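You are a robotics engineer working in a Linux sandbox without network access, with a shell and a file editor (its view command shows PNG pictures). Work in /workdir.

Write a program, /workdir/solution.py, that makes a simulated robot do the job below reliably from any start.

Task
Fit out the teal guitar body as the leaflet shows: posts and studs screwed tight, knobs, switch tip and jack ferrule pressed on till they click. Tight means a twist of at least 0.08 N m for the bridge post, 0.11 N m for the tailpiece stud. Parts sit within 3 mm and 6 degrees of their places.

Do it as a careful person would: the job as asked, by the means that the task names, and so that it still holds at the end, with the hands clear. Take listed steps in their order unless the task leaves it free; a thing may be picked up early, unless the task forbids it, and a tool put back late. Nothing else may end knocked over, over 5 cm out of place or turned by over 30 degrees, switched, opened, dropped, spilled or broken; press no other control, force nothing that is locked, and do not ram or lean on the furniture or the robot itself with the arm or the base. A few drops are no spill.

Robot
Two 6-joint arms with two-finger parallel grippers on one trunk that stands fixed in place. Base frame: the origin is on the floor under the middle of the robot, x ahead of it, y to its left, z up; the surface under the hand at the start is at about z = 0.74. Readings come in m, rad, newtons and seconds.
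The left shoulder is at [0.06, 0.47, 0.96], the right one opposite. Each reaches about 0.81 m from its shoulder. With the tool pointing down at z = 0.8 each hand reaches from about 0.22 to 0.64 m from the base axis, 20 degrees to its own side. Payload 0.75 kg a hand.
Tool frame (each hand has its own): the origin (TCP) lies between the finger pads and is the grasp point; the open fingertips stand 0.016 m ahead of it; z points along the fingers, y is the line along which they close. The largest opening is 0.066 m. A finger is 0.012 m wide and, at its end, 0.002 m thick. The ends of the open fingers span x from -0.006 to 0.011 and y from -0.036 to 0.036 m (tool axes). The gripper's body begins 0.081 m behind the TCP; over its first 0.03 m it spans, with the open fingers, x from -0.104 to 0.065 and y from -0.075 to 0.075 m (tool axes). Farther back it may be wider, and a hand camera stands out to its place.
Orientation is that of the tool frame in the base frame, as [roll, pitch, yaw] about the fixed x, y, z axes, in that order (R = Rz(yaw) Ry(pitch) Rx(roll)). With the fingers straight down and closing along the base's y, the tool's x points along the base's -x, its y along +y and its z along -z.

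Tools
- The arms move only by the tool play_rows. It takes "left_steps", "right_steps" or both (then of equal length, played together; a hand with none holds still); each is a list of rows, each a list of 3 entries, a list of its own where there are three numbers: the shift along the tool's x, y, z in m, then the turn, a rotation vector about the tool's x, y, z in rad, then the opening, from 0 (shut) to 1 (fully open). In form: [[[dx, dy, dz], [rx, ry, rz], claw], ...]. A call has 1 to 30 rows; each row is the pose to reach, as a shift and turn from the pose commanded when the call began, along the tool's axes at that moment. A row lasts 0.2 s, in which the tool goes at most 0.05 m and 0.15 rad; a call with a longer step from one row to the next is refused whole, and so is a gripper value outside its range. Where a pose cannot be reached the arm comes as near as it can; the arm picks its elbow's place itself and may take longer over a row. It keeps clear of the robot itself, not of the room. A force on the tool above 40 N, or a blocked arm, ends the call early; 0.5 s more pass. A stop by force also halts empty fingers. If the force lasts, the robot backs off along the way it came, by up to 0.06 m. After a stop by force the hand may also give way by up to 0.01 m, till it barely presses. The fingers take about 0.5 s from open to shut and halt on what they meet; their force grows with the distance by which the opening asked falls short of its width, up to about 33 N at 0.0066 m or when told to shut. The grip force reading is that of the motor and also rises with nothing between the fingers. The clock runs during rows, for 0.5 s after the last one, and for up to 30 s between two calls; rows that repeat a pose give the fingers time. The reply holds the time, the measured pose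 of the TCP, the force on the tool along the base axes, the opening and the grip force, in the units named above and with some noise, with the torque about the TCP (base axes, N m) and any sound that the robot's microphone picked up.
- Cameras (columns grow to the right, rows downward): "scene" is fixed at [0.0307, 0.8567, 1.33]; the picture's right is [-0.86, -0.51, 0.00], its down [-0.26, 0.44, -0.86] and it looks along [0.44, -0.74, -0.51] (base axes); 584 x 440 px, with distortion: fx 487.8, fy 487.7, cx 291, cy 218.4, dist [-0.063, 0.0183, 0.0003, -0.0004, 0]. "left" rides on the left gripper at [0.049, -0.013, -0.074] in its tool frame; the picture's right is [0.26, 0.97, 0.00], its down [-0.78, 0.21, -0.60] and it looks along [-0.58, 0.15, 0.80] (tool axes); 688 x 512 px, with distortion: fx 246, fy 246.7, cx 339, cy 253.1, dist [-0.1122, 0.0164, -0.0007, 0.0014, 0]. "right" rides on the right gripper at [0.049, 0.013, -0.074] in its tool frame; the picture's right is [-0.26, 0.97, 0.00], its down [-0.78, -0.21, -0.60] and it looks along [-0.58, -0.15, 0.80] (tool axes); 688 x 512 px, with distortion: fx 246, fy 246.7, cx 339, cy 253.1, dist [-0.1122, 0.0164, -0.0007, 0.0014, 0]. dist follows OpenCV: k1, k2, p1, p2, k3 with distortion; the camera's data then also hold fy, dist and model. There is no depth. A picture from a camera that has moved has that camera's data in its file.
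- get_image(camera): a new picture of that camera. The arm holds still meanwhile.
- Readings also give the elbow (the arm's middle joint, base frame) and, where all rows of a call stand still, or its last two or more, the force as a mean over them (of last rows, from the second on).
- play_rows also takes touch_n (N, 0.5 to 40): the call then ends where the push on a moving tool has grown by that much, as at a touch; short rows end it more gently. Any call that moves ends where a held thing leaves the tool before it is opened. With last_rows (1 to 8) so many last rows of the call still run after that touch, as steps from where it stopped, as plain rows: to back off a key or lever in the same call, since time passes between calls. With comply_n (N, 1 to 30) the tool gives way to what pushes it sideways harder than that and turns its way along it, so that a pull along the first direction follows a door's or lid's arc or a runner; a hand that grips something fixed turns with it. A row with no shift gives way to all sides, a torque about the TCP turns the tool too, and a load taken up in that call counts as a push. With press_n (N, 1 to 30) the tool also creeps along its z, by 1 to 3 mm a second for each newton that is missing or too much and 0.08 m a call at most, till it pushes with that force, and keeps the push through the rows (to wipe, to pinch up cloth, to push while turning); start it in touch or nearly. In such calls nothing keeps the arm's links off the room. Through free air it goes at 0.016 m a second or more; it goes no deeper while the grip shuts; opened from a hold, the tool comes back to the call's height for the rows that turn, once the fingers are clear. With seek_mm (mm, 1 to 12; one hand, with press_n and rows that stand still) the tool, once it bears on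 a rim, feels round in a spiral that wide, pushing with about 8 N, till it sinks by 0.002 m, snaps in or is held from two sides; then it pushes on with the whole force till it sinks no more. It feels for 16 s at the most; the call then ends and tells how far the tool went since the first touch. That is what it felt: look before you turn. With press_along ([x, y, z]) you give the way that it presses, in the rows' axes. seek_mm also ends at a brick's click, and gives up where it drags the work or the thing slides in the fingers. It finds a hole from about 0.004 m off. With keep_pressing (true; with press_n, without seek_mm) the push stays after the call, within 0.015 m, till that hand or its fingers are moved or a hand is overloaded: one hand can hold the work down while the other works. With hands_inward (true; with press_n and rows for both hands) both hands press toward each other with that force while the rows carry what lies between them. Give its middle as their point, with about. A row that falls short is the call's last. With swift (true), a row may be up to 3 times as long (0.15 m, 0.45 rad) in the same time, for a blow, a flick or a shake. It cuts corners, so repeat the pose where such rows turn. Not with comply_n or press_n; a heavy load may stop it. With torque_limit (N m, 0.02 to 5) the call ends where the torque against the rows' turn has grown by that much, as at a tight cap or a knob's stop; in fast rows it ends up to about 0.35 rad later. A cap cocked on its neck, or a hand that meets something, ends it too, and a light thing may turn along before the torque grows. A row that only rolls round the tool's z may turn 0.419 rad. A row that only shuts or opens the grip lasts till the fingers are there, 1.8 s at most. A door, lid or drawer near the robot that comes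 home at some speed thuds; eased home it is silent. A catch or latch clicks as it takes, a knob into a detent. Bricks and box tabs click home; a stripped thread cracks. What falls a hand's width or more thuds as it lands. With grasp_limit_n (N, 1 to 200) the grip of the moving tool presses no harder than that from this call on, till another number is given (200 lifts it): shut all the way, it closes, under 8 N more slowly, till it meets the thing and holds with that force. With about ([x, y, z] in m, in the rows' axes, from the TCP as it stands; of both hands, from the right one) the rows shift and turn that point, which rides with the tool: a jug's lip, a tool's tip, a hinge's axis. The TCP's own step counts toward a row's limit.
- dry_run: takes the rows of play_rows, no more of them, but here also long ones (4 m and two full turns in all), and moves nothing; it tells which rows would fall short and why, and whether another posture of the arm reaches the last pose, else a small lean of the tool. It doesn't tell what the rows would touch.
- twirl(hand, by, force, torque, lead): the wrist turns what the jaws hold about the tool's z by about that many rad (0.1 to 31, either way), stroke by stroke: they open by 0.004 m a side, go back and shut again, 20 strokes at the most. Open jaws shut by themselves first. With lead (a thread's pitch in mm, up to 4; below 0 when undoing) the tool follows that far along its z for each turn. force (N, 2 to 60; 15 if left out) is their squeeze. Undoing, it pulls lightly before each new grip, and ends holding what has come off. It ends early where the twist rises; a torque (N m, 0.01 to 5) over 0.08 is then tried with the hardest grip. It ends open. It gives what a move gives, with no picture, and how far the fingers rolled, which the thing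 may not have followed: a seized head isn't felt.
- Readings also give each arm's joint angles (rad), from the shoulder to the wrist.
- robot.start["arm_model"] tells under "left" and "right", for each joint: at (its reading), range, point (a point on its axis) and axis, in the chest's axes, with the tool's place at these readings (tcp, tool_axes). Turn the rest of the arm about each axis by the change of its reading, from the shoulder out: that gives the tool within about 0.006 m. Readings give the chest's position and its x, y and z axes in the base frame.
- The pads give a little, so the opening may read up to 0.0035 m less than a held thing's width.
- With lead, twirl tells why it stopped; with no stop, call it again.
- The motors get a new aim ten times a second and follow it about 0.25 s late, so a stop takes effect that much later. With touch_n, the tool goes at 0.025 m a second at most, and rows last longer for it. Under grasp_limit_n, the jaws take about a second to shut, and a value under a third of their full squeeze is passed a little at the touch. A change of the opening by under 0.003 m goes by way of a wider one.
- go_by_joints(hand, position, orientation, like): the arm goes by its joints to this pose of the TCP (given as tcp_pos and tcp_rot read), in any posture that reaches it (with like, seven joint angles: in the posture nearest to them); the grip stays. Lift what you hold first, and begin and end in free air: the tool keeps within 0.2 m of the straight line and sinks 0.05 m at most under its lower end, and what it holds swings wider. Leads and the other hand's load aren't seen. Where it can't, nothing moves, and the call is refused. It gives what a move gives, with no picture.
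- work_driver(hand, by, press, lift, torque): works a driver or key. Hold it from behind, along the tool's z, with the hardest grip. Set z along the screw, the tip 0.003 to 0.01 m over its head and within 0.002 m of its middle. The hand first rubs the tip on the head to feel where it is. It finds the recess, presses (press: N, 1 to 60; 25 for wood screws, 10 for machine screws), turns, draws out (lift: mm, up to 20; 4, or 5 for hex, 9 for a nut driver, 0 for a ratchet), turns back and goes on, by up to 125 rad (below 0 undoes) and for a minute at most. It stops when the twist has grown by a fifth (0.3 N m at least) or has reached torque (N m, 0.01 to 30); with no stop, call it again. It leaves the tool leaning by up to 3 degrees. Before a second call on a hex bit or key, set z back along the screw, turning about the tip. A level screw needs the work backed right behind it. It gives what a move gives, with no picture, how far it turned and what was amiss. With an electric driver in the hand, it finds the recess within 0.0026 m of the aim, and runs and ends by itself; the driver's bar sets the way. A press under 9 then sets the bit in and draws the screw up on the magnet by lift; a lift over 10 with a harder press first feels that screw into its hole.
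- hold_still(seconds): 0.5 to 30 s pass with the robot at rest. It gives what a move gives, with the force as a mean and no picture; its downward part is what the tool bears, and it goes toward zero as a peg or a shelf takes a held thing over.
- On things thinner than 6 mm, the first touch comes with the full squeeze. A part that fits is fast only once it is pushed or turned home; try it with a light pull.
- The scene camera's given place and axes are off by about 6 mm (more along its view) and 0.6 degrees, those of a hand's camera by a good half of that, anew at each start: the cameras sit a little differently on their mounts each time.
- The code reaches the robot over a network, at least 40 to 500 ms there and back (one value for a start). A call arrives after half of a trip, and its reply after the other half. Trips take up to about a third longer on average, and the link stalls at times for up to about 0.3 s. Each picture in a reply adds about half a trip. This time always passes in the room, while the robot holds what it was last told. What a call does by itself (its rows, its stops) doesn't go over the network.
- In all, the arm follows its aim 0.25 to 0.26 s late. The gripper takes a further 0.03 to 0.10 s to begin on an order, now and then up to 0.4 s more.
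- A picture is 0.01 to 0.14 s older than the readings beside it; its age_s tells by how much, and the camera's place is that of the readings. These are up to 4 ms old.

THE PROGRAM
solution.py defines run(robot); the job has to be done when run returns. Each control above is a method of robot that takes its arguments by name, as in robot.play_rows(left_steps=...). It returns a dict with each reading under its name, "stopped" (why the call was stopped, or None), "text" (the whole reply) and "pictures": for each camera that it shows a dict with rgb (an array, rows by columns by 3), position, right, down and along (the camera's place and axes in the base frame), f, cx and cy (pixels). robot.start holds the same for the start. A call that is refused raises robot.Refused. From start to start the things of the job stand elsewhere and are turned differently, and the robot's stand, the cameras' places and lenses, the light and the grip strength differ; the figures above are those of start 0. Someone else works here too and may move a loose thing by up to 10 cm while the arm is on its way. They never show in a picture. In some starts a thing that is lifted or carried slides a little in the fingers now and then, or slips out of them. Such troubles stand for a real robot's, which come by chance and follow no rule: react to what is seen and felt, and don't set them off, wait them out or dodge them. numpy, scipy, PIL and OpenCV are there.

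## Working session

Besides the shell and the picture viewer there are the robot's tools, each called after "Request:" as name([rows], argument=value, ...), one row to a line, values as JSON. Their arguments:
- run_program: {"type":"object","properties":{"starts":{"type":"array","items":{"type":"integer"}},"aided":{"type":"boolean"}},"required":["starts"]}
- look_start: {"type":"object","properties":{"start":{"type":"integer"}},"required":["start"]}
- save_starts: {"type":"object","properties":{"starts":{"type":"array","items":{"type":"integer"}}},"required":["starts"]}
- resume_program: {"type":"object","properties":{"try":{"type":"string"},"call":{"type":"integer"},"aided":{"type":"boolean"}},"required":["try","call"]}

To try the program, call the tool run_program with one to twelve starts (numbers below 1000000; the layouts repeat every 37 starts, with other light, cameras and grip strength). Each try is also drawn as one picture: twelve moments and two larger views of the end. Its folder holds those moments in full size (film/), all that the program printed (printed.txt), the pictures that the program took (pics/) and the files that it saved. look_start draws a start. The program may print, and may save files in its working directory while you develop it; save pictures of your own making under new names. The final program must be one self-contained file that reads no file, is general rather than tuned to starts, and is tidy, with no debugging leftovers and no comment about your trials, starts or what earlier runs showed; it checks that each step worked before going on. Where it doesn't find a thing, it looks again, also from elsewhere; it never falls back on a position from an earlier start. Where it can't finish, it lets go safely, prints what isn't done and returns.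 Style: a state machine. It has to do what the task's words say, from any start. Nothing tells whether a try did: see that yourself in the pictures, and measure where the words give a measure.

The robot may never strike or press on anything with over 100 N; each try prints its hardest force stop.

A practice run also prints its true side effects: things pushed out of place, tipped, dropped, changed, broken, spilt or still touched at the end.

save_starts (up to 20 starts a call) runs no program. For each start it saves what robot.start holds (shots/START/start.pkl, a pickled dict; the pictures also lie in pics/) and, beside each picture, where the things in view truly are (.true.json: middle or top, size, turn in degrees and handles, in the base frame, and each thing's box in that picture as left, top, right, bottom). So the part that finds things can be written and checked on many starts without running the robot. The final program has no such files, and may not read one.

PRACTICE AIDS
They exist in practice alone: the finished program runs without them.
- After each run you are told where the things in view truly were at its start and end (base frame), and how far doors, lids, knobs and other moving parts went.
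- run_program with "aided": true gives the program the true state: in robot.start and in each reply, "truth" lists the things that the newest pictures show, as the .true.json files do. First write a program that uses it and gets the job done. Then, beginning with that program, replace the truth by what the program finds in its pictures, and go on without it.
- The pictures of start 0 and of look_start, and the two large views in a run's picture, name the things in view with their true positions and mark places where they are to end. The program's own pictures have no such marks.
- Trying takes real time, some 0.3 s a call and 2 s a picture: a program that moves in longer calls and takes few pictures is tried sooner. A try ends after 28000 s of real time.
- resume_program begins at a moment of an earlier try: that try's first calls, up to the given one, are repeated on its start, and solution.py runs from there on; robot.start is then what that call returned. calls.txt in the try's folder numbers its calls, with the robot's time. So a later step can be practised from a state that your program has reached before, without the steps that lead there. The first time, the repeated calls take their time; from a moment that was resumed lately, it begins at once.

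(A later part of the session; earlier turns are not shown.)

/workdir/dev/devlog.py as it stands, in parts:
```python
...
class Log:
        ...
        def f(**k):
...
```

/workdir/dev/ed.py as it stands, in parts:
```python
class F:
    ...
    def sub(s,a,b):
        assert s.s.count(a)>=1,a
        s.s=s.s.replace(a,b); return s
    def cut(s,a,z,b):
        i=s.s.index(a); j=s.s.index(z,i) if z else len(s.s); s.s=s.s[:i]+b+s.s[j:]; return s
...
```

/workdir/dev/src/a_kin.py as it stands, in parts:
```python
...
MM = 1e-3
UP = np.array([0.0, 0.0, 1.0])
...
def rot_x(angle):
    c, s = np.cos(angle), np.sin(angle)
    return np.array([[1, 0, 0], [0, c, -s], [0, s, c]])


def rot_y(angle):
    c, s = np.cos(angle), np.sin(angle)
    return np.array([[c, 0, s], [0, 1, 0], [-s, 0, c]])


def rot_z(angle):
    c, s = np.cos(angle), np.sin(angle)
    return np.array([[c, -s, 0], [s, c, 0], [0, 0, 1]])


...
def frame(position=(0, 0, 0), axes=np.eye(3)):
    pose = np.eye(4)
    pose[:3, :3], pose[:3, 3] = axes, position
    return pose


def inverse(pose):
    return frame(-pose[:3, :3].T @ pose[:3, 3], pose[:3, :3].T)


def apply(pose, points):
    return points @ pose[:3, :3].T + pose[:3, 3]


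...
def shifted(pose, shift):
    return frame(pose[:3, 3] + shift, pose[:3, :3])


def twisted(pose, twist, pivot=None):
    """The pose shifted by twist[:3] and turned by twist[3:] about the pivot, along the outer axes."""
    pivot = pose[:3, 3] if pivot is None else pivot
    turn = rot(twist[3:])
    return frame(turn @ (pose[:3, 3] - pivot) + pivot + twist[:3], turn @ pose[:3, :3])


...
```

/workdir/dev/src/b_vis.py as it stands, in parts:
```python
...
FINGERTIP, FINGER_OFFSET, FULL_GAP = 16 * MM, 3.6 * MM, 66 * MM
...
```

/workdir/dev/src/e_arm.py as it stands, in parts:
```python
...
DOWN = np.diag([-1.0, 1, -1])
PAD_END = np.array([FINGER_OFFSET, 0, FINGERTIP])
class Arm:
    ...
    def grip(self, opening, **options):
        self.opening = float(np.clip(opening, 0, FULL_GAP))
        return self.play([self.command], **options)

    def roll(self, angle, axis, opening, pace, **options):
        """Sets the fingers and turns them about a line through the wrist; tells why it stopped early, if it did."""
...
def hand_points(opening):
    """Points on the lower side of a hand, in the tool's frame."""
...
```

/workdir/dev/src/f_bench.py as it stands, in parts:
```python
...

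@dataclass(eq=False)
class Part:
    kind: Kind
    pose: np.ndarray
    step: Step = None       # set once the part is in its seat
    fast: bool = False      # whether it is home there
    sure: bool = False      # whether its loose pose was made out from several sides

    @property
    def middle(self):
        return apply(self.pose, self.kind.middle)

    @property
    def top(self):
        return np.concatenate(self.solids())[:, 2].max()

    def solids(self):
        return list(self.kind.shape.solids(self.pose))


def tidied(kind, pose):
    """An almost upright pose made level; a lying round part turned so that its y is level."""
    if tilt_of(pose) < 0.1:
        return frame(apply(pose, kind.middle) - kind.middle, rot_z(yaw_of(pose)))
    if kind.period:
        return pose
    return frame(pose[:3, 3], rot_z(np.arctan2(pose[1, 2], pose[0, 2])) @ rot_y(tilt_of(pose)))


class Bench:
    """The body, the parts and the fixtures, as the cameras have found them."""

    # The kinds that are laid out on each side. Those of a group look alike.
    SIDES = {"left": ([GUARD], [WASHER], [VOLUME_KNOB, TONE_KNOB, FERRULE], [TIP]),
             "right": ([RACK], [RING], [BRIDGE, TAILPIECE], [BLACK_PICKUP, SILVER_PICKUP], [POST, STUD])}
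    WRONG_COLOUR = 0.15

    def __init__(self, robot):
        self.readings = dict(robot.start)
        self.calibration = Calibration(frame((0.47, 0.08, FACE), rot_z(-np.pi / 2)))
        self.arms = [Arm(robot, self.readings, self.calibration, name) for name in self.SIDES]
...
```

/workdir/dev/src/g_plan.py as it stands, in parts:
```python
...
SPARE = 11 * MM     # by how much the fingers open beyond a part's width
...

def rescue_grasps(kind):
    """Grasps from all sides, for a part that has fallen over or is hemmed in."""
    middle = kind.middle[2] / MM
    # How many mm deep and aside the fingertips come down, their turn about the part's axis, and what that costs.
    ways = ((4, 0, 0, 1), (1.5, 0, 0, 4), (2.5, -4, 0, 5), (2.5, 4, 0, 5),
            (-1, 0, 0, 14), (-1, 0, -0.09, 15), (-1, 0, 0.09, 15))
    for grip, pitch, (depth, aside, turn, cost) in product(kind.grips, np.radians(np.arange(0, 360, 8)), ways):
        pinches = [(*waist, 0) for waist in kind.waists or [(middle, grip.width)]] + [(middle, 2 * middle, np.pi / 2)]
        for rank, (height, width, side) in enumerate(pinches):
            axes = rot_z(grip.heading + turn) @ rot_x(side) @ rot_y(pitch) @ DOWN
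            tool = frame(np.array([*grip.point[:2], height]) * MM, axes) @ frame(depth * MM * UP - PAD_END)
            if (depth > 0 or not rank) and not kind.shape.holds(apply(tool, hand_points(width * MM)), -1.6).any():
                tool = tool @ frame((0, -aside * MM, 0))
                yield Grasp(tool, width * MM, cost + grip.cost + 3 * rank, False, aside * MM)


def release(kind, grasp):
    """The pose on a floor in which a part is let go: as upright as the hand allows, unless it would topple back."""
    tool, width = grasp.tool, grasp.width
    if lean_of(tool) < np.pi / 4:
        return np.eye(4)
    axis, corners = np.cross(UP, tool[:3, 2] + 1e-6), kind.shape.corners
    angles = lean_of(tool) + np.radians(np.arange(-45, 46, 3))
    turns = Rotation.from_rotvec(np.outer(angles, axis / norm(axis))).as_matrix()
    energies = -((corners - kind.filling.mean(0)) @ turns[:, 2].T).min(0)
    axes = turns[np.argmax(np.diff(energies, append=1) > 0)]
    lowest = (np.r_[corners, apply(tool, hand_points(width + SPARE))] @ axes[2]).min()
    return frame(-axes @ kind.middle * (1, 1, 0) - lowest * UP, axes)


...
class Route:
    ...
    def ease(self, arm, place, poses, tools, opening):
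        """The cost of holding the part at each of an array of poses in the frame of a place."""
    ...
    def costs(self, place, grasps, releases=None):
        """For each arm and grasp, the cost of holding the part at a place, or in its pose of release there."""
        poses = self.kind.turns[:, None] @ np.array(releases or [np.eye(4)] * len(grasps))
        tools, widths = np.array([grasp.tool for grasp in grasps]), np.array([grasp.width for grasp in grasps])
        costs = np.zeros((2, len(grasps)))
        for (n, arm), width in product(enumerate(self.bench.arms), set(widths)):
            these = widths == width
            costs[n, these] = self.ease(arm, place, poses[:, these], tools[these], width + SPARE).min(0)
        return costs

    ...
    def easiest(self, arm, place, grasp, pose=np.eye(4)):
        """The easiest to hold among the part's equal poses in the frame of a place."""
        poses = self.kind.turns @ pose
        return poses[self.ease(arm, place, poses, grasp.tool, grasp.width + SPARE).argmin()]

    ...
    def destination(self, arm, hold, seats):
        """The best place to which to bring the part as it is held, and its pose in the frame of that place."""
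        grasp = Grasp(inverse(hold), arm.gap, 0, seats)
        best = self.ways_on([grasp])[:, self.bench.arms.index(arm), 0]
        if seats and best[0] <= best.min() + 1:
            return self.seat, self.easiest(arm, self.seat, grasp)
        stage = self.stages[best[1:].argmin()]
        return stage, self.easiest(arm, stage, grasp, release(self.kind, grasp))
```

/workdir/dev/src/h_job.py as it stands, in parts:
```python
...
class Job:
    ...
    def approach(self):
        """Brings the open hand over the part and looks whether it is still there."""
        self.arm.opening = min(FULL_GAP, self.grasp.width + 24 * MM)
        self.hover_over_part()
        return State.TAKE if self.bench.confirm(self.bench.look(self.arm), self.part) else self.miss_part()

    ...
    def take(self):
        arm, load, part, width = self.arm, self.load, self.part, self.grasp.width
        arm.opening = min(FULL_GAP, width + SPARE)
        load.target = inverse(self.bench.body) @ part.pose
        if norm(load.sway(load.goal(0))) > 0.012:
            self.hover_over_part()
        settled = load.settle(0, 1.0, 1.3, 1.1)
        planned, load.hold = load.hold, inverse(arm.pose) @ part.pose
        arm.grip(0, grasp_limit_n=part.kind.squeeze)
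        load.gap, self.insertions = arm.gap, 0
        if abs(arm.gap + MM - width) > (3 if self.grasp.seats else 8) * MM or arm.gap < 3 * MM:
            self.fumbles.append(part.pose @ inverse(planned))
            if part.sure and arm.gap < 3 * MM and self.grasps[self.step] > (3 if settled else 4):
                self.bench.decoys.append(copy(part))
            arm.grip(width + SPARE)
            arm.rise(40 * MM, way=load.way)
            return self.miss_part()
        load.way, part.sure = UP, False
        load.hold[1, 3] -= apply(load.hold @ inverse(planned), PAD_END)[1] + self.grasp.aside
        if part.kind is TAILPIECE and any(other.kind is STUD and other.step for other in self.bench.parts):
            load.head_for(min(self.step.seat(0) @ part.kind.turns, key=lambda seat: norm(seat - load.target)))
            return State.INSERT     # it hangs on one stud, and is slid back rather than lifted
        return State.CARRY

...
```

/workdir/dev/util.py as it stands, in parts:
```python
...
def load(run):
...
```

```bash
cd /workdir/dev; cat -n src/e_arm.py; cat off.py t25.py t26.py ed.py
```

```text
     1	# ---------------------------------------------------------------- the arms
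     2	
     3	DOWN = np.diag([-1.0, 1, -1])
     4	PAD_END = np.array([FINGER_OFFSET, 0, FINGERTIP])
     5	
     6	
     7	class Arm:
     8	    """Moves one hand through true poses and takes its pictures."""
     9	
    10	    STIFFNESS = np.array([600, 290, 280, 250, 110, 35.0])
    11	    LONGEST = 0.6
    12	
    13	    def __init__(self, robot, readings, calibration, name):
    14	        self.robot, self.readings, self.calibration, self.name = robot, readings, calibration, name
    15	        self.side = 1 if name == "left" else -1
    16	        shoulder = np.add(readings["chest position"], readings["arm_model"][name]["point"][1])
    17	        self.linkage = Linkage(shoulder.round(3))
    18	        self.command, self.opening, self.clicked = self.read(), FULL_GAP, False
    19	        self.mount = inverse(self.read()) @ camera_of(readings["pictures"][name])
    20	
    21	    def reading(self, what):
    22	        return np.array(self.readings[f"{self.name}_{what}"], float)
    23	
    24	    def read(self):
    25	        return frame(self.reading("tcp_pos"), Rotation.from_euler("xyz", self.reading("tcp_rot")).as_matrix())
    26	
    27	    @property
    28	    def pose(self):
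    29	        return self.calibration.true_pose(self, self.read())
    30	
    31	    @property
    32	    def gap(self):
    33	        return float(self.reading("finger_gap"))
    34	
    35	    def joints(self, pose=None):
    36	        """The joint angles as they read now, or as they would read at a true pose."""
    37	        if pose is None:
    38	            return self.linkage.joints(self.read())
    39	        wrist = self.linkage.wrist(pose)
    40	        pose = shifted(pose, wrist * (1, 1, 0) * min(0, self.LONGEST / norm(wrist) - 1))
    41	        return self.linkage.joints(self.calibration.read_pose(self, pose))
    42	
    43	    def strain(self, poses):
    44	        """How awkward poses are for the arm; infinite where they are out of its range."""
    45	        q, stretch = self.linkage.joints(poses), self.linkage.stretch(poses)
    46	        shares = np.maximum(0, [(stretch - 0.57) / 0.026, (0.24 - stretch) / 0.08, (abs(q[..., 3]) - 1.2) / 1.2,
    47	                                (0.6 - q[..., 4]) / 0.3, (q[..., 4] - 1.85) / 0.22, (abs(q[..., 5]) - 2.3) / 0.58])
    48	        costs = (shares ** 2 + 8 * shares ** 12).sum(0) + 0.1 * abs(q[..., 5])
    49	        stooping = np.maximum(0, q[..., 1] - 1.17) / 0.012
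    50	        return np.where(shares.max(0) < 1, costs + stooping ** 2, np.inf)
    51	
    52	    def over(self, point, yaw=None, lean=0.0):
    53	        """The pose that points down at a point, leaning away from the shoulder."""
    54	        x, y, _ = point - self.linkage.shoulder
    55	        outward, yaw = np.arctan2(y, x), -0.26 * self.side if yaw is None else yaw
    56	        return frame(point, rot_z(outward) @ rot_y(-lean) @ rot_z(yaw - outward) @ DOWN)
    57	
    58	    def call(self, control, **arguments):
    59	        reply = getattr(self.robot, control)(**arguments)
    60	        self.readings.update(reply)
    61	        heard = str(reply.get("heard"))
    62	        self.clicked = (self.clicked or "snap" in heard) and heard.rfind("pop") <= heard.rfind("snap")
    63	        return reply
    64	
    65	    def picture(self):
    66	        return Shot(self.robot.get_image(camera=self.name)["pictures"][self.name])
    67	
    68	    def look(self):
    69	        shot, pose = self.picture(), self.pose
    70	        shot.camera = pose @ self.mount
    71	        return without_hand(shot, pose, self.gap)
    72	
    73	    def find_mount(self):
    74	        """Finds the camera's place on the hand from the outline of the open fingers."""
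    75	        shot = self.picture()
    76	        shot.camera = self.mount
    77	        fit = fit_shape([shot], finger_shape(self.gap), np.eye(4), looseness(5, 0.22),
    78	                        (30, 20, 12, 7, 4, 2, 1.5), self.mount[:3, 3])
    79	        if fit.support > 0.85:
    80	            self.mount = inverse(fit.pose) @ self.mount
    81	        return fit.support > 0.85
    82	
    83	    def lags(self, q):
    84	        """By how much an aim must lead each joint: against its weight, and against its friction."""
    85	        tool, points, _ = self.linkage.chain(q)
    86	        reach, forearm = norm((points[3] + tool[:3, 3] - 2 * points[0])[:2]) / 2, norm((points[3] - points[2])[:2])
    87	        return (np.array([0, -0.04 * reach, -0.03 * forearm, 0, 0, 0]),
    88	                np.array([0.0015, 0.003 + 0.021 * reach, 0.005, 0.002, 0.002, 0.002]))
    89	
    90	    def aim(self, pose, push=0.0, sinking=1):
    91	        """The command with which the hand sinks (or rises) to a pose and bears down there with a force."""
    92	        q = self.joints(pose)
    93	        weight, friction = self.lags(q)
    94	        give = push * self.linkage.jacobian(q)[2] / self.STIFFNESS
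    95	        return self.linkage.tool(q + weight + sinking * friction * np.eye(6)[1] - give)
    96	
    97	    def play(self, commands, **options):
    98	        """Leads the command through the given ones; tells whether it got to the end."""
    99	        for first in range(0, len(commands), 30):
   100	            steps, claw = inverse(self.command) @ np.array(commands[first:first + 30]), self.opening / FULL_GAP
   101	            rows = [[step[:3, 3].tolist(), rot_vector(step[:3, :3]).tolist(), claw] for step in steps]
   102	            reply = self.call("play_rows", **{f"{self.name}_steps": rows}, **options)
   103	            if reply["stopped"] or "out of reach" in reply["text"]:
   104	                self.jump(self.aim(self.pose, sinking=0))
   105	                return False
   106	            self.command = commands[first + len(steps) - 1]
   107	        return True
   108	
   109	    def slide(self, *commands, step=30 * MM, **options):
   110	        """Leads the command along straight lines."""
   111	        rows = []
   112	        for start, end in zip((self.command, *commands), commands):
   113	            twist = twist_between(start, end)
   114	            count = int(max(norm(twist[:3]) / step, norm(twist[3:]) / 0.145)) + 1
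   115	            rows += [twisted(start, twist * k / count) for k in range(1, count)] + [end]
   116	        return self.play(rows, **options)
   117	
   118	    def miss(self, pose, point=PAD_END):
   119	        """The twist that is left from the tool to a pose, taken at a point of the tool."""
   120	        return twist_between(self.pose @ frame(point), pose @ frame(point))
   121	
   122	    def rise(self, by, step=12 * MM, way=UP):
   123	        """Takes up the shoulder's slack and goes up."""
   124	        return self.slide(*(self.aim(shifted(self.pose, way * height), sinking=-1) for height in (0, by)), step=step)
   125	
   126	    def jump(self, command):
   127	        """Sets the command outright. Rows only ever add to it, and after a stop it is not known exactly."""
   128	        q, s = self.linkage.joints(command), -self.side
   129	        try:
   130	            done = not self.call("go_by_joints", hand=self.name, position=command[:3, 3].tolist(),
   131	                                 orientation=Rotation.from_matrix(command[:3, :3]).as_euler("xyz").tolist(),
   132	                                 like=[s * q[0], q[1], 0.0, q[2], s * q[3], q[4], s * q[5]])["stopped"]
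   133	        except self.robot.Refused:
   134	            done = False
   135	        self.command = command if done else self.aim(self.pose, sinking=0)
   136	        return done
   137	
   138	    def swing(self, pose):
   139	        """Goes by the joints, through free air."""
   140	        goal = self.joints(pose)
   141	        weight, friction = self.lags(goal)
   142	        command = self.linkage.tool(goal + weight + friction * np.sign(goal - self.joints()))
   143	        return self.jump(command) or self.slide(command) and self.jump(command)
   144	
   145	    def grip(self, opening, **options):
   146	        self.opening = float(np.clip(opening, 0, FULL_GAP))
   147	        return self.play([self.command], **options)
   148	
   149	    def roll(self, angle, axis, opening, pace, **options):
   150	        """Sets the fingers and turns them about a line through the wrist; tells why it stopped early, if it did."""
   151	        def turned(by):
   152	            return twisted(np.eye(4), np.r_[0, 0, 0, by * axis], -self.linkage.HAND * UP)
   153	        before, self.opening = self.joints()[5], opening
   154	        turns = np.linspace(0, angle, min(30, int(abs(angle) / pace) + 2))
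   155	        rows = [[turned(by)[:3, 3].round(7).tolist(), (by * axis).tolist(), opening / FULL_GAP] for by in turns]
   156	        stop = self.call("play_rows", **{f"{self.name}_steps": rows}, **options)["stopped"] or ""
   157	        self.command = self.command @ turned(self.joints()[5] - before if stop else angle)
   158	        if stop:
   159	            self.jump(self.command if "torque" in stop else self.aim(self.pose, sinking=0))
   160	        return stop
   161	
   162	    def travel(self, goal, relief, points, margin):
   163	        """Goes up, across and down to a pose, so that the tool's points clear the relief by a margin."""
   164	        start, shares = self.pose, np.linspace(0, 1, 81)
   165	        first, last = self.linkage.joints(start), self.linkage.joints(goal)
   166	        path = np.array([self.linkage.tool(first + share * (last - first)) for share in shares])
   167	        path[:, :3, 3] = start[:3, 3] + shares[:, None] * (goal - start)[:3, 3]
   168	        turn = max(norm(twist_between(a, b)[3:]) for a, b in zip(path, path[1:]))
   169	        stride = int(np.clip(min(0.135 / (turn + 1e-6), 80 * 36 * MM / (norm((goal - start)[:3, 3]) + 1e-6)), 1, 80))
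   170	        path[:, 2, 3] += np.maximum(0, relief.overlap(points, path) + margin)
   171	        path[-1, 2, 3] = max(path[-1, 2, 3], goal[2, 3] + 12 * MM)
   172	        path[:, 2, 3] = maximum_filter1d(path[:, 2, 3], 4 * stride + 1)
   173	        rising = [self.aim(pose, sinking=-1) for pose in (start, path[0], path[0]) if (path[0] - start)[2, 3] > 5 * MM]
   174	        across = [self.aim(pose, sinking=0) for pose in path[::-stride][::-1]]
   175	        sinking = [self.aim(shifted(goal, UP * height)) for height in np.array([60, 35, 18, 7, 0]) * MM
   176	                   if height <= path[-1, 2, 3] - goal[2, 3] + 1e-6]
   177	        return self.slide(*rising, *across, self.aim(path[-1], sinking=-0.5), *sinking, step=45 * MM)
   178	
   179	
   180	def camera_of(picture):
   181	    left, _, right = np.linalg.svd(np.array([picture["right"], picture["down"], picture["along"]], float).T)
   182	    return frame(picture["position"], left @ right)
   183	
   184	
   185	# ---------------------------------------------------------------- room for the hands
   186	
   187	class Relief:
   188	    """The height of everything on the table, as a raster, and widened by several margins."""
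   189	
   190	    LOW, CELL, SIZE = np.array([0.0, -0.9]), 1.5 * MM, (700, 1200)
   191	    MARGINS = {1: 30.0, 2: 1.5, 4: 0.4, 7: 0.15}    # cells, and the cost of coming that near
   192	
   193	    def __init__(self):
   194	        self.heights = np.full(self.SIZE, TABLE, np.float32)
   195	        self.fill(rectangle((0.348, 1.32)), 0.846)      # the robot's own stand
   196	
   197	    def cells(self, points):
   198	        cells = ((points[..., :2] - self.LOW) / self.CELL).round().astype(np.int32)
   199	        return np.clip(cells, 0, np.subtract(self.SIZE, 1))
   200	
   201	    def fill(self, outline, height):
   202	        cv2.fillPoly(self.heights, [np.ascontiguousarray(self.cells(outline)[:, ::-1], np.int32)], float(height))
   203	
   204	    def add(self, points):
   205	        """Raises the area that the points span to the highest of them."""
   206	        cells = self.cells(points)
   207	        (top, left), (bottom, right) = cells.min(0), cells.max(0) + 1
   208	        outline = cv2.convexHull(np.ascontiguousarray((cells - (top, left))[:, ::-1], np.int32))
   209	        area = cv2.fillPoly(np.zeros((bottom - top, right - left), np.float32), [outline], float(points[:, 2].max()))
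   210	        self.heights[top:bottom, left:right] = np.maximum(self.heights[top:bottom, left:right], area)
   211	
   212	    def buries(self, points):
   213	        """The share of the points that lie under the surface."""
   214	        cells = self.cells(points)
   215	        return (self.heights[cells[..., 0], cells[..., 1]] > points[..., 2]).mean(-1)
   216	
   217	    @cached_property
   218	    def layers(self):
   219	        discs = [cv2.getStructuringElement(cv2.MORPH_ELLIPSE, (2 * n + 1, 2 * n + 1)) for n in self.MARGINS]
   220	        return np.dstack([cv2.dilate(self.heights, disc) for disc in discs])
   221	
   222	    def depths(self, points, poses):
   223	        """For each pose and margin, how deep the deepest of the points lies."""
   224	        placed = points @ np.swapaxes(poses[:, :3, :3], 1, 2) + poses[:, None, :3, 3]
   225	        cells = self.cells(placed)
   226	        return (self.layers[cells[..., 0], cells[..., 1]] - placed[..., 2:].astype(np.float32)).max(1)
   227	
   228	    def overlap(self, points, poses):
   229	        return self.depths(points, poses)[:, -1]
   230	
   231	    def cost(self, points, poses):
   232	        """The fingertips may just reach the floor; anything deeper counts."""
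   233	        depths = np.maximum(self.depths(points, poses) / MM - 2, 0)
   234	        return np.minimum(depths, 1) @ list(self.MARGINS.values()) + 3 * depths[:, 0]
   235	
   236	
   237	def way_out(tool):
   238	    """The steepest way up that keeps a part midway between the fingers, for a unit of height."""
   239	    closing = tool[:3, 1]
   240	    return (UP - closing * closing[2]) / max(0.3, 1 - closing[2] ** 2)
   241	
   242	
   243	def hand_points(opening):
   244	    """Points on the lower side of a hand, in the tool's frame."""
   245	    corners = np.array([[(4.9, 0, 16), (-4.9, 0, 16), (-4.9, 2, 16), (4.9, 2, 16)],
   246	                        [(21, 4.5, -38), (-24.5, 5.3, -38), (-18, 26, -38), (21, 26, -38)]], float)
   247	    corners = np.concatenate([corners, (corners + np.roll(corners, 1, 1)) / 2], 1)
   248	    finger = np.concatenate([corners[0] + share * (corners[1] - corners[0]) for share in np.linspace(0, 1, 7) ** 1.5])
   249	    finger = finger * MM + (FINGER_OFFSET, opening / 2, 0)
   250	    housing = [(x, y, -72) for x in (-108, -70, -35, 0, 35) for y in (-78, -40, 0, 40, 78) if x > -50 or abs(y) < 50]
   251	    housing += [(68, y, -64) for y in (-35, 0, 35)]
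   252	    return np.r_[finger, finger * (1, -1, 1), np.array(housing) * MM]
   253	
   254	
# offline helpers: job_at(run, call), shots(run, calls)
import io, zlib, time
from v import *
import common
class Up(pickle.Unpickler):
    def persistent_load(s, p): return {'k': lambda v: KINDS[v], 's': lambda v: LEAFLET[v], 'r': lambda v: None, 'n': lambda v: None, 'c': lambda v: getattr(common, v)}[p[0]](p[1])
def job_at(run, call):
    S = pickle.load(open(glob.glob('/workdir/runs/' + run)[0] + '/snaps.pkl', 'rb')); n = max(k for k in S if k <= call)
    return Up(io.BytesIO(zlib.decompress(S[n][1]))).load()
_c = {}
def shots(run, a, b):
    if run not in _c: _c.clear(); _c[run] = shots_of(run)
    L, out = _c[run]
    return [shot_at(out, n) for n in sorted(out) if a < n <= b and out[n][2]]
def truths(run, a, b, name):
    L, out = _c[run]; name = {'amber knob': 'volume knob', 'black knob': 'tone knob', 'bridge': 'guitar bridge', 'silver pickup': 'neck pickup', 'black pickup': 'bridge pickup', 'pickguard': 'white pickguard'}.get(name, name); T = {}
    for l in L:
        if a < l['n'] <= b:
            for t in l['reply'].get('truth') or []:
                if t['name'] == name: T[tuple(np.round(t['centre'], 2))] = t
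    return list(T.values())
# farthest radius at which each kind can be taken, by yaw against the radial line
from off import *
j=job_at('030_start32',48); arm=j.bench.arms[1]
for name,kind in KINDS.items():
    if not kind.grips: continue
    G=grasps_on(kind); tools=np.array([g.tool for g in G]); row=[]
    low=np.array([apply(g.tool,hand_points(min(FULL_GAP,g.width+SPARE)))[:,2].min() for g in G])
    for yaw in range(0,91 if kind.period else 1,10):
        best=0
        for r in np.arange(.55,.8,.005):
            T=frame(arm.linkage.shoulder*(1,1,0)+(r,0,kind.shelf),rot_z(np.radians(yaw)))@kind.turns[:,None]@tools
            c=arm.strain(T)+np.where((lean_of(T)<.95)&(low+kind.shelf>TABLE-.002),0,np.inf)
            if c.min()<12: best=r
        row.append(int(best*1000+.5))
    print('%-15s'%name,row)
# height and radial bias of the close fits of upright parts on their shelves
from off import *
import collections
D=collections.defaultdict(list)
for d in sorted(glob.glob('/workdir/runs/02[5-8]*/log.pkl')):
    L=pickle.load(open(d,'rb'))
    for l in L:
        if l['tag']=='APPROACH':
            for n in l['notes']:
                if n.get('kind') and n['support']>.55 and tilt_of(n['pose'])<.05 and abs(n['pose'][2,3]-KINDS[n['kind']].shelf)<.006:
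                    T=[x for x in l['notes'] if 'T' in x][0]['T']
                    D[n['kind'],bool(lean_of(T)>.3)].append(((n['pose'][2,3]-KINDS[n['kind']].shelf)/MM,(n['guess'][2,3]-KINDS[n['kind']].shelf)/MM))
for k in sorted(D): v=np.array(D[k]); print(k,len(v),v.mean(0),v.std(0),v[:,0].max().round(1))
class F:
    def __init__(s,n):
        import glob; s.p=glob.glob('/workdir/dev/src/%s*.py'%n)[0] if len(n)==1 else n; s.s=open(s.p).read()
    def sub(s,a,b):
        assert s.s.count(a)>=1,a
        s.s=s.s.replace(a,b); return s
    def cut(s,a,z,b):
        i=s.s.index(a); j=s.s.index(z,i) if z else len(s.s); s.s=s.s[:i]+b+s.s[j:]; return s
    def __enter__(s): return s
    def __exit__(s,t,*a):
        if t is None: open(s.p,'w').write(s.s)
```

```bash
cd /workdir/dev; cat -n src/a_kin.py | sed -n 1,161p; cat t24.py t30.py s.py; ls /workdir/runs | tail -40; df -h /workdir | tail -1
```

```text
     1	"""Fits out the guitar body in the order of its leaflet.
     2	
     3	Everything is placed by sight: wire-frame models of the fingers, the body and the parts are fitted
     4	to the edges in the hand cameras' pictures. The body doubles as the calibration target of the arms.
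     5	Poses are 4 x 4 matrices in metres; the models' own measures are given in millimetres.
     6	"""
     7	from collections import Counter
     8	from copy import copy
     9	from dataclasses import dataclass, field, replace
    10	from enum import Enum, auto
    11	from functools import cached_property
    12	from itertools import product
    13	
    14	import cv2
    15	import numpy as np
    16	from scipy.fft import fft2, ifft2
    17	from scipy.interpolate import CubicSpline
    18	from scipy.ndimage import gaussian_filter, gaussian_filter1d, maximum_filter1d
    19	from scipy.spatial.transform import Rotation
    20	
    21	MM = 1e-3
    22	UP = np.array([0.0, 0.0, 1.0])
    23	norm = np.linalg.norm
    24	
    25	
    26	# ---------------------------------------------------------------- poses
    27	
    28	def rot_x(angle):
    29	    c, s = np.cos(angle), np.sin(angle)
    30	    return np.array([[1, 0, 0], [0, c, -s], [0, s, c]])
    31	
    32	
    33	def rot_y(angle):
    34	    c, s = np.cos(angle), np.sin(angle)
    35	    return np.array([[c, 0, s], [0, 1, 0], [-s, 0, c]])
    36	
    37	
    38	def rot_z(angle):
    39	    c, s = np.cos(angle), np.sin(angle)
    40	    return np.array([[c, -s, 0], [s, c, 0], [0, 0, 1]])
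    41	
    42	
    43	def rot(vector):
    44	    return cv2.Rodrigues(np.array(vector, float))[0]
    45	
    46	
    47	def rot_vector(matrix):
    48	    return Rotation.from_matrix(matrix).as_rotvec()
    49	
    50	
    51	def frame(position=(0, 0, 0), axes=np.eye(3)):
    52	    pose = np.eye(4)
    53	    pose[:3, :3], pose[:3, 3] = axes, position
    54	    return pose
    55	
    56	
    57	def inverse(pose):
    58	    return frame(-pose[:3, :3].T @ pose[:3, 3], pose[:3, :3].T)
    59	
    60	
    61	def apply(pose, points):
    62	    return points @ pose[:3, :3].T + pose[:3, 3]
    63	
    64	
    65	def spun(angle):
    66	    return frame(axes=rot_z(angle))
    67	
    68	
    69	def shifted(pose, shift):
    70	    return frame(pose[:3, 3] + shift, pose[:3, :3])
    71	
    72	
    73	def twisted(pose, twist, pivot=None):
    74	    """The pose shifted by twist[:3] and turned by twist[3:] about the pivot, along the outer axes."""
    75	    pivot = pose[:3, 3] if pivot is None else pivot
    76	    turn = rot(twist[3:])
    77	    return frame(turn @ (pose[:3, 3] - pivot) + pivot + twist[:3], turn @ pose[:3, :3])
    78	
    79	
    80	def twist_between(first, second):
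    81	    return np.r_[second[:3, 3] - first[:3, 3], rot_vector(second[:3, :3] @ first[:3, :3].T)]
    82	
    83	
    84	def wrapped(angle, period=2 * np.pi):
    85	    return (angle + period / 2) % period - period / 2
    86	
    87	
    88	def yaw_of(pose):
    89	    return np.arctan2(pose[1, 0], pose[0, 0])
    90	
    91	
    92	def tilt_of(pose):
    93	    return np.arccos(np.clip(pose[2, 2], -1, 1))
    94	
    95	
    96	def lean_of(tools):
    97	    return np.arccos(np.clip(-tools[..., 2, 2], -1, 1))
    98	
    99	
   100	def apart(first, second):
   101	    """The level distance between two poses."""
   102	    return norm(first[:2, 3] - second[:2, 3])
   103	
   104	
   105	def around(radius, count=16):
   106	    angles = np.arange(count) * 2 * np.pi / count
   107	    return radius * np.c_[np.cos(angles), np.sin(angles), 0 * angles]
   108	
   109	
   110	# ---------------------------------------------------------------- kinematics
   111	
   112	class Linkage:
   113	    """One arm's six joints: waist, shoulder, elbow, forearm roll, wrist pitch, wrist roll."""
   114	
   115	    TOOL = np.array([[0.0, 0, 1], [0, 1, 0], [-1, 0, 0]])
   116	    UPPER, BEND, FORE, HAND = 0.30594, 0.1961, 0.3, 0.19973
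   117	
   118	    def __init__(self, shoulder):
   119	        self.shoulder = np.array(shoulder, float)
   120	
   121	    def chain(self, q):
   122	        """The tool's pose, a point on each joint's axis, and the axes."""
   123	        waist = rot_z(q[0])
   124	        elbow = self.shoulder + waist @ rot_y(q[1] + self.BEND)[:, 2] * self.UPPER
   125	        fore = waist @ rot_y(q[1] + q[2] - np.pi / 2)
   126	        wrist = elbow + fore[:, 0] * self.FORE
   127	        hand = fore @ rot_x(q[3]) @ rot_y(q[4])
   128	        tool = frame(wrist + hand[:, 0] * self.HAND, hand @ rot_x(q[5]) @ self.TOOL)
   129	        points = np.array([self.shoulder, self.shoulder, elbow, wrist, wrist, wrist])
   130	        return tool, points, np.array([UP, waist[:, 1], waist[:, 1], fore[:, 0], hand[:, 1], hand[:, 0]])
   131	
   132	    def tool(self, q):
   133	        return self.chain(q)[0]
   134	
   135	    def jacobian(self, q):
   136	        tool, points, axes = self.chain(q)
   137	        return np.r_[np.cross(axes, tool[:3, 3] - points).T, axes.T]
   138	
   139	    def wrist(self, pose):
   140	        """The way from the shoulder to the wrist."""
   141	        return pose[..., :3, 3] - pose[..., :3, 2] * self.HAND - self.shoulder
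   142	
   143	    def stretch(self, pose):
   144	        return norm(self.wrist(pose), axis=-1)
   145	
   146	    def joints(self, pose):
   147	        """The joint angles for a pose or an array of poses."""
   148	        wrist, stretch = self.wrist(pose), self.stretch(pose)
   149	        upper, fore, span = self.UPPER, self.FORE, np.clip(stretch, 0.02, self.UPPER + self.FORE - 1e-5)
   150	        waist = np.arctan2(wrist[..., 1], wrist[..., 0])
   151	        shoulder = (np.arccos(wrist[..., 2] / stretch) - self.BEND
   152	                    - np.arccos((upper ** 2 + span ** 2 - fore ** 2) / (2 * upper * span)))
   153	        elbow = np.pi + self.BEND - np.arccos((upper ** 2 + fore ** 2 - span ** 2) / (2 * upper * fore))
   154	        dip = shoulder + elbow - np.pi / 2
   155	        ahead = np.stack([np.cos(waist) * np.cos(dip), np.sin(waist) * np.cos(dip), -np.sin(dip)], -1)
   156	        across = np.stack([-np.sin(waist), np.cos(waist), 0 * waist], -1)
   157	        m = np.stack([ahead, across, np.cross(ahead, across)], -2) @ pose[..., :3, :3] @ self.TOOL.T
   158	        return np.stack([waist, shoulder, elbow, np.arctan2(m[..., 1, 0], -m[..., 2, 0]),
   159	                         np.arccos(np.clip(m[..., 0, 0], -1, 1)), np.arctan2(m[..., 0, 1], m[..., 0, 2])], -1)
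   160	
   161	
# rerun searches and scrutinies of logs with the present code: t24.py run[:call,call] ...
from off import *
import off,re
def show(kind,r):
    D=[]
    for f in r:
        if all(norm(apply(f.pose, kind.middle) - apply(g.pose, kind.middle)) > .01 or f.pose[:3, 2] @ g.pose[:3, 2] < .9 for g in D): D.append(f)
    return ' '.join('e%.0f/%.2f(%d,%d,%d)t%d' % (f.evidence, f.support, *(apply(f.pose, kind.middle) / MM), np.degrees(tilt_of(f.pose))) for f in D[:2])
for arg in sys.argv[1:]:
    run,_,only=arg.partition(':'); shots(run,0,1); L,out=off._c[run]; txt=open('/workdir/runs/%s/out.txt'%run).read()
    for m in re.finditer(r'   weigh#(\d+) (.*)',txt):
        n=int(m.group(1)); tag=out[n][0]['tag']
        if only and str(n) not in only.split(',') or not only and tag!='SCRUTINISE': continue
        ns=[k for k in sorted(out) if k<=n][-3 if tag=='SCRUTINISE' else -4:]; S=[shot_at(out,k) for k in ns]; j=job_at(run,ns[0]); b=j.bench; kind=KINDS[re.findall(r'STEP \d+ (.*) #',txt[:m.start()])[-1]]
        B=out[n][2]['body']; b.calibration.state[:4]=np.r_[B[:3,3],yaw_of(B)]; P=out[n][2]['parts']; b.parts=[Part(KINDS[k],p) for k,p,_ in (P[:-1] if tag=='SCRUTINISE' else P)]
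        if tag=='SEARCH': spot=np.mean([out[k][2]["T"][:2,3] for k in ns],0)-(.03,0); r=b.suspects(S,Patch(spot-.18,spot+.18),kind)
        else:
            part = Part(kind, tidied(kind, j.suspects[0].pose)); g=[f.pose for f in j.suspects if norm(apply(f.pose, kind.middle) - part.middle) < kind.radius + 10 * MM][:25]
            r=b.weigh(S,kind,g+[part.pose @ twisted(np.eye(4), np.eye(6)[4] * turn, kind.middle) for turn in HEADINGS[::2]],3.6)
        new=show(kind,r); old=m.group(2)
        if only or new.split(' ')[0]!=old.split(' ')[0]: print(run,n,tag,kind.name,'\n   old',old[:110],'\n   new',new,flush=True)
# search for the tip in every recorded left-side search, with a low threshold
from off import *
import off,re
_w=Bench.weigh; Bench.weigh=lambda s,sh,k,g,e:_w(s,sh,k,g,1.5)
for run in sys.argv[1:]:
    shots(run,0,1); L,out=off._c[run]; txt=open('/workdir/runs/%s/out.txt'%run).read(); T=truths(run,0,9999,'switch tip'); print(run,T[0]['centre'] if T else '')
    for m in re.finditer(r'   weigh#(\d+) (.*)',txt):
        n=int(m.group(1)); tag=out[n][0]['tag']
        if tag!='SEARCH' or out[n][0]['args']['camera']!='left': continue
        ns=[k for k in sorted(out) if k<=n][-4:]; S=[shot_at(out,k) for k in ns]; j=job_at(run,ns[0]); b=j.bench; b.decoys=[]
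        B=out[n][2]['body']; b.calibration.state[:4]=np.r_[B[:3,3],yaw_of(B)]; P=out[n][2]['parts']; b.parts=[Part(KINDS[k],p) for k,p,_ in P if k!='switch tip']
        if run[-2:] in('24','61'): b.parts.append(Part(FERRULE,frame((.4245,.352,.76),rot_x(np.pi))))
        spot=np.mean([out[k][2]["T"][:2,3] for k in ns],0)-(.03,0); r=b.suspects(S,Patch(spot-.18,spot+.18),TIP); D=[]
        for f in r:
            if all(norm(f.pose[:3,3]-g.pose[:3,3])>.025 for g in D): D.append(f)
        print('  ',n,(spot/MM).round(),' '.join('e%.1f/%.2f(%d,%d,%d)t%d'%(f.evidence,f.support,*(apply(f.pose,TIP.middle)/MM),np.degrees(tilt_of(f.pose))) for f in D[:4]),flush=True)
# s.py run... : one line per step
import sys,re,glob
for run in sys.argv[1:]:
  for d in sorted(glob.glob('/workdir/runs/'+run+'*')):
    print('==',d.split('/')[-1]); line='survey'; st=''; ang=0; nstir=0
    def flush():
        global ang,nstir,line
        if nstir>3: line+='(stir%d)'%nstir
        nstir=0
    for l in open(d+'/out.txt'):
        w=l.split()
        if not w: continue
        if w[0]=='STEP': flush(); print(line); line='%s %s'%(w[1],w[-2]); ang=0; st=''
        elif l.startswith(' ') and not l.startswith('  ') and w[0].isupper():
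            flush(); prev=st; st=w[0]
            c={'PLAN':'','APPROACH':'','TAKE':'','CARRY':'','SET_DOWN':' D','INSERT':' I','PRESS':'p','PUSH_HOME':' PUSH','REACH_SCREW':' R','RUN_DOWN':'','TIGHTEN':' T','VERIFY':' V','SEARCH':' S'+w[1],'SURVEY':'','SCRUTINISE':' SC','WITHDRAW':' W'}.get(st,' '+st)
            if st=='TIGHTEN' and prev=='RUN_DOWN': line+=' %.1f'%ang
            line+=c
        elif w[0]=='plan': line+=' %s%s'%(w[1][0].upper(),w[7])+('(c%s)'%w[3] if float(w[3])>12 else '')
        elif w[0]=='dest': line+='>' if w[1]=='1' else ('f' if ' 78' in l.split(']')[0][-8:] else 't')+(w[w.index('tilt')+1] if w[w.index('tilt')+1]!='0' else '')
        elif w[0]=='inspect' and w[1]=='False': line+='?'
        elif w[0].startswith('stir'): nstir+=1
        elif w[0].startswith('settled') and w[1]=='False': line+='~'
        elif w[0].startswith('roll#') and float(w[1])<0:
            ang-=float(w[1])
            if st=='TIGHTEN': line+='%.2f'%-float(w[1])
        elif w[0].startswith('fit#') and (st=='VERIFY' or st=='APPROACH' and float(w[1])<.5): line+=('%s,' if st=='VERIFY' else '(f%s)')%w[1][2:]
        elif w[0].startswith('cal#') and st!='SURVEY':
            v=[abs(float(x)) for x in re.findall(r'-?[\d.]+',l.split('[')[1])]
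            if max(v)>1.6: line+='(cal%.1f)'%max(v)
        elif w[0]=='see' and st=='SURVEY' and 'tip' in l and ' 0 ' in l: line+=' tip '+' '.join(w[5:7])
        elif w[0]=='inject': line+=' @@'
        elif w[0]=='missing': line+=' -'+w[-1]
        elif w[0].startswith('weigh') and st=='SCRUTINISE': line+=':'+(re.sub(r'\(.*\)','',w[1]) if len(w)>1 else 'no')+(('=t'+w[w.index('tilt')+1]) if 'tilt' in w else '')
        elif w[0]=='body': line+=' '+' '.join(w)
        elif w[0].startswith('!#'):
            if 'torque grew' in l: line+='!'
            elif 'snap' in l and 'stopped' not in l: line+='*'
            elif 'left the tool' in l: line+=' {SLIP%s}'%w[0][1:]
            elif 'passed its limit' in l: line+=' {F%s%s}'%(w[w.index('at')+1],w[0][1:])
            else: line+=' {'+l.strip()[1:110].replace('play_rows: ','').replace('stopped in row','row')+'}'
        elif not l.startswith(' ') and not l.startswith('Not done'): line+=' | '+l.strip()[:150]
    print(line)
027_start125
027_start74
027_start76
027_start79
027_start80
027_start81
027_start82
027_start84
027_start86
027_start87
028_start112
028_start120
028_start122
028_start128
028_start74
028_start89
028_start94
028_start95
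028_start96
028_start97
029_start24
029_start25
029_start26
029_start27
029_start28
029_start29
029_start30
029_start31
029_start32
029_start33
030_start24
030_start25
030_start27
030_start28
030_start29
030_start31
030_start32
030_start33
030_start61
030_start64
/dev/vda        252G  8.7G   73G  11% /
```

```bash
cd /workdir/dev; cat > /tmp/e.py <<'EOF'
from ed import *
with F('g') as f:
    f.cut('@dataclass\nclass Grasp','def rescue_grasps','''@dataclass
class Grasp:
    tool: np.ndarray    # the tool's pose in the part's frame
    width: float
    opening: float
    cost: float = 0.0
    seats: bool = False
    give: np.ndarray = field(default_factory=frame)     # how the shutting fingers move the part, in the tool's frame


def grasp_on(kind, grip, pitch, roll, skew):
    """The tool leans about the line on which it closes by the pitch, and across it by the roll.

    A bar that is taken with a skew turns square to the pads as they shut.
    """
    axes = rot_z(grip.heading) @ rot_x(roll) @ rot_y(pitch) @ DOWN
    along_pad = FINGER_OFFSET - (kind.height < 4 * MM) * np.clip(20 * axes[2, 0], -3, 3) * MM
    depth = (5.5 if kind.waists else 3) * MM
    tool = frame((np.array(grip.point) + 3 * UP) * MM, axes) @ frame((-along_pad, 0, depth - FINGERTIP))
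    span = (grip.width + 20 * abs(np.sin(skew))) / np.cos(skew) * MM
    half = min(FULL_GAP, span + SPARE) / 2
    lowest = apply(tool, PAD_END + list(product((-4.9 * MM, 4.9 * MM), (-half, half), [0])))[:, 2].min()
    lift = (min(grip.point[2], 3) if roll else grip.point[2]) * MM - lowest
    if kind.waists:
        lift = min(lift, (kind.face - 4) * MM - apply(tool, PAD_END)[2])
    tool = shifted(tool, UP * lift)
    bite = kind.height - apply(tool, PAD_END)[2] - abs(np.sin(roll)) * grip.width * MM / 2
    hopeless = roll and bite < 3 * MM or span > FULL_GAP - 6 * MM
    cost = np.inf if hopeless else grip.cost + 1.5 * bool(roll or skew) + 12 * (roll ** 2 + skew ** 2)
    seats = grip.seats and not (roll or skew) and (abs(pitch) < 0.65 or bool(kind.waists))
    skewed = twisted(tool, np.eye(6)[5] * skew, apply(tool, PAD_END - 10 * MM * UP))
    return Grasp(skewed, grip.width * MM, 2 * half, cost, seats, inverse(tool) @ skewed)


def grasps_on(kind):
    slant = np.radians(11) * (kind.period == np.pi)
    rolls, skews = (np.unique(slant * np.arange(-count, count + 1)) for count in (2, 4))
    choices = product(kind.grips, np.radians(np.arange(-48, 49, 4)), rolls, skews)
    return [grasp for grasp in (grasp_on(kind, *choice) for choice in choices) if grasp.cost < np.inf]


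''')
    f.sub('''                tool = tool @ frame((0, -aside * MM, 0))
                yield Grasp(tool, width * MM, cost + grip.cost + 3 * rank, False, aside * MM)
''','''                give = frame((0, -aside * MM, 0))
                yield Grasp(tool @ give, width * MM, width * MM + SPARE, cost + grip.cost + 3 * rank, give=give)
''')
    f.sub('''        tools, widths = np.array([grasp.tool for grasp in grasps]), np.array([grasp.width for grasp in grasps])
''','''        tools, openings = np.array([grasp.tool for grasp in grasps]), np.array([grasp.opening for grasp in grasps])
''')
    f.sub('''        for (n, arm), width in product(enumerate(self.bench.arms), set(widths)):
            these = widths == width
            costs[n, these] = self.ease(arm, place, poses[:, these], tools[these], width + SPARE).min(0)
''','''        for (n, arm), opening in product(enumerate(self.bench.arms), set(openings)):
            these = openings == opening
            costs[n, these] = self.ease(arm, place, poses[:, these], tools[these], opening).min(0)
''')
    f.sub('grasp.tool, grasp.width + SPARE).argmin()','grasp.tool, grasp.opening).argmin()')
    f.sub('Grasp(inverse(hold), arm.gap, 0, seats)','Grasp(inverse(hold), arm.gap, arm.gap + SPARE, seats=seats)')
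    f.sub('''    tool, width = grasp.tool, grasp.width
''','''    tool = grasp.tool
''')
    f.sub('hand_points(width + SPARE))] @','hand_points(grasp.opening))] @')
with F('h') as f:
    f.sub('self.grasp.width + 24 * MM)','self.grasp.opening + 13 * MM)')
    f.sub('''        arm, load, part, width = self.arm, self.load, self.part, self.grasp.width
        arm.opening = min(FULL_GAP, width + SPARE)
''','''        arm, load, part, grasp = self.arm, self.load, self.part, self.grasp
        arm.opening = grasp.opening
''')
    f.sub('abs(arm.gap + MM - width) > (3 if self.grasp.seats else 8)','abs(arm.gap + MM - grasp.width) > (3 if grasp.seats else 8)')
    f.sub('arm.grip(width + SPARE)','arm.grip(grasp.opening)')
    f.sub('''PAD_END)[1] + self.grasp.aside
''','''PAD_END)[1]
        load.hold = grasp.give @ load.hold
''')
EOF
python3 /tmp/e.py 2>&1 || PYTHONPATH=. python3 /tmp/e.py; grep -n "grasp_on\|\.aside" src/*.py; cat common.py | head -20; python3 t25.py
```

```text
Traceback (most recent call last):
  File "/tmp/e.py", line 1, in <module>
    from ed import *
ModuleNotFoundError: No module named 'ed'
src/g_plan.py:16:def grasp_on(kind, grip, pitch, roll, skew):
src/g_plan.py:44:    return [grasp for grasp in (grasp_on(kind, *choice) for choice in choices) if grasp.cost < np.inf]
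import glob
from util import *
for f in sorted(glob.glob('/workdir/dev/src/*.py')): exec(compile(open(f).read(),f,'exec'))
np.set_printoptions(linewidth=200,suppress=True,precision=2)
def read_pose(r,h): return frame(r[h+'_tcp_pos'],Rotation.from_euler('xyz',r[h+'_tcp_rot']).as_matrix())
def draw(shot,items,scale=2,crop=None,mask=False):
    im=shot.rgb.copy()
    if mask: im[shot.free==0]=im[shot.free==0]//2+np.array([60,0,0],np.uint8)
    x0,y0=0,0
    if crop is not None:
        x0,y0,x1,y1=[int(v) for v in crop]; im=np.pad(im,((400,400),(400,400),(0,0)))[y0+400:y1+400,x0+400:x1+400]
    im=np.ascontiguousarray(cv2.resize(im,None,fx=scale,fy=scale,interpolation=cv2.INTER_CUBIC))
    for k,(shape,pose) in enumerate(items):
        for u,v in visible_edges(shot,shape,pose)[1]:
            cv2.circle(im,(int(round(((u-x0+.5)*scale-.5)*16)),int(round(((v-y0+.5)*scale-.5)*16))),10 if scale>1.5 else 4,[(255,0,0),(0,255,0),(255,0,255),(0,0,255)][k%4],-1,cv2.LINE_AA,4)
    return im
def blank_fingers(S,T,g): S.free=without_hand(S,T,g).free
pickguard       [745, 745, 735, 720, 700, 675, 650, 625, 605, 595]
switch washer   [735]
amber knob      [730]
black knob      [730]
jack ferrule    [735]
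switch tip      [730]
pickup ring     [730, 735, 740, 750, 755, 760, 755, 760, 760, 760]
bridge          [675, 690, 715, 730, 745, 745, 750, 755, 755, 755]
tailpiece       [675, 690, 715, 730, 740, 745, 745, 750, 750, 750]
black pickup    [675, 695, 715, 735, 745, 750, 755, 755, 760, 760]
silver pickup   [675, 695, 715, 735, 745, 750, 755, 755, 760, 760]
bridge post     [735]
tailpiece stud  [735]
```

```bash
cd /workdir/dev; diff -r old/src_028 src | head -150
```

```text
diff -r old/src_028/g_plan.py src/g_plan.py
10,12c10,14
<     cost: float
<     seats: bool
<     aside: float = 0.0  # how far the part lies off the middle of the open fingers
---
>     opening: float
>     cost: float = 0.0
>     seats: bool = False
>     give: np.ndarray = field(default_factory=frame)     # how the shutting fingers move the part, in the tool's frame
> 
13a16,17
> def grasp_on(kind, grip, pitch, roll, skew):
>     """The tool leans about the line on which it closes by the pitch, and across it by the roll.
15,17c19,21
< def grasp_on(kind, grip, pitch, roll=0.0, skew=0.0):
<     """The tool leans about the line on which it closes by the pitch, and across it by the roll."""
<     axes = rot_z(grip.heading + skew) @ rot_x(roll) @ rot_y(pitch) @ DOWN
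---
>     A bar that is taken with a skew turns square to the pads as they shut.
>     """
>     axes = rot_z(grip.heading) @ rot_x(roll) @ rot_y(pitch) @ DOWN
19,20c23,26
<     tool = frame((np.array(grip.point) + 3 * UP) * MM, axes) @ frame((-along_pad, 0, 3 * MM - FINGERTIP))
<     half = (grip.width * MM + SPARE) / 2
---
>     depth = (5.5 if kind.waists else 3) * MM
>     tool = frame((np.array(grip.point) + 3 * UP) * MM, axes) @ frame((-along_pad, 0, depth - FINGERTIP))
>     span = (grip.width + 20 * abs(np.sin(skew))) / np.cos(skew) * MM
>     half = min(FULL_GAP, span + SPARE) / 2
22,23c28,31
<     floor = min(grip.point[2], 3) if roll else grip.point[2]
<     tool = shifted(tool, UP * (floor * MM - lowest))
---
>     lift = (min(grip.point[2], 3) if roll else grip.point[2]) * MM - lowest
>     if kind.waists:
>         lift = min(lift, (kind.face - 4) * MM - apply(tool, PAD_END)[2])
>     tool = shifted(tool, UP * lift)
25c33,34
<     cost = np.inf if roll and bite < 3 * MM else grip.cost + 1.5 * bool(roll or skew) + 12 * (roll ** 2 + skew ** 2)
---
>     hopeless = roll and bite < 3 * MM or span > FULL_GAP - 6 * MM
>     cost = np.inf if hopeless else grip.cost + 1.5 * bool(roll or skew) + 12 * (roll ** 2 + skew ** 2)
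27c36,37
<     return Grasp(tool, grip.width * MM, cost, seats)
---
>     skewed = twisted(tool, np.eye(6)[5] * skew, apply(tool, PAD_END - 10 * MM * UP))
>     return Grasp(skewed, grip.width * MM, 2 * half, cost, seats, inverse(tool) @ skewed)
31,32c41,43
<     slants = np.radians([0, -11, 11, -22, 22] if kind.period == np.pi else [0])
<     choices = product(kind.grips, np.radians(np.arange(-48, 49, 4)), slants, slants)
---
>     slant = np.radians(11) * (kind.period == np.pi)
>     rolls, skews = (np.unique(slant * np.arange(-count, count + 1)) for count in (2, 4))
>     choices = product(kind.grips, np.radians(np.arange(-48, 49, 4)), rolls, skews)
48,49c59,60
<                 tool = tool @ frame((0, -aside * MM, 0))
<                 yield Grasp(tool, width * MM, cost + grip.cost + 3 * rank, False, aside * MM)
---
>                 give = frame((0, -aside * MM, 0))
>                 yield Grasp(tool @ give, width * MM, width * MM + SPARE, cost + grip.cost + 3 * rank, give=give)
54c65
<     tool, width = grasp.tool, grasp.width
---
>     tool = grasp.tool
62c73
<     lowest = (np.r_[corners, apply(tool, hand_points(width + SPARE))] @ axes[2]).min()
---
>     lowest = (np.r_[corners, apply(tool, hand_points(grasp.opening))] @ axes[2]).min()
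140c151
<         tools, widths = np.array([grasp.tool for grasp in grasps]), np.array([grasp.width for grasp in grasps])
---
>         tools, openings = np.array([grasp.tool for grasp in grasps]), np.array([grasp.opening for grasp in grasps])
142,144c153,155
<         for (n, arm), width in product(enumerate(self.bench.arms), set(widths)):
<             these = widths == width
<             costs[n, these] = self.ease(arm, place, poses[:, these], tools[these], width + SPARE).min(0)
---
>         for (n, arm), opening in product(enumerate(self.bench.arms), set(openings)):
>             these = openings == opening
>             costs[n, these] = self.ease(arm, place, poses[:, these], tools[these], opening).min(0)
158c169
<         return poses[self.ease(arm, place, poses, grasp.tool, grasp.width + SPARE).argmin()]
---
>         return poses[self.ease(arm, place, poses, grasp.tool, grasp.opening).argmin()]
175c186
<         grasp = Grasp(inverse(hold), arm.gap, 0, seats)
---
>         grasp = Grasp(inverse(hold), arm.gap, arm.gap + SPARE, seats=seats)
diff -r old/src_028/h_job.py src/h_job.py
419c419
<         self.arm.opening = min(FULL_GAP, self.grasp.width + 24 * MM)
---
>         self.arm.opening = min(FULL_GAP, self.grasp.opening + 13 * MM)
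431,432c431,432
<         arm, load, part, width = self.arm, self.load, self.part, self.grasp.width
<         arm.opening = min(FULL_GAP, width + SPARE)
---
>         arm, load, part, grasp = self.arm, self.load, self.part, self.grasp
>         arm.opening = grasp.opening
440c440
<         if abs(arm.gap + MM - width) > (3 if self.grasp.seats else 8) * MM or arm.gap < 3 * MM:
---
>         if abs(arm.gap + MM - grasp.width) > (3 if grasp.seats else 8) * MM or arm.gap < 3 * MM:
444c444
<             arm.grip(width + SPARE)
---
>             arm.grip(grasp.opening)
448c448,449
<         load.hold[1, 3] -= apply(load.hold @ inverse(planned), PAD_END)[1] + self.grasp.aside
---
>         load.hold[1, 3] -= apply(load.hold @ inverse(planned), PAD_END)[1]
>         load.hold = grasp.give @ load.hold
```

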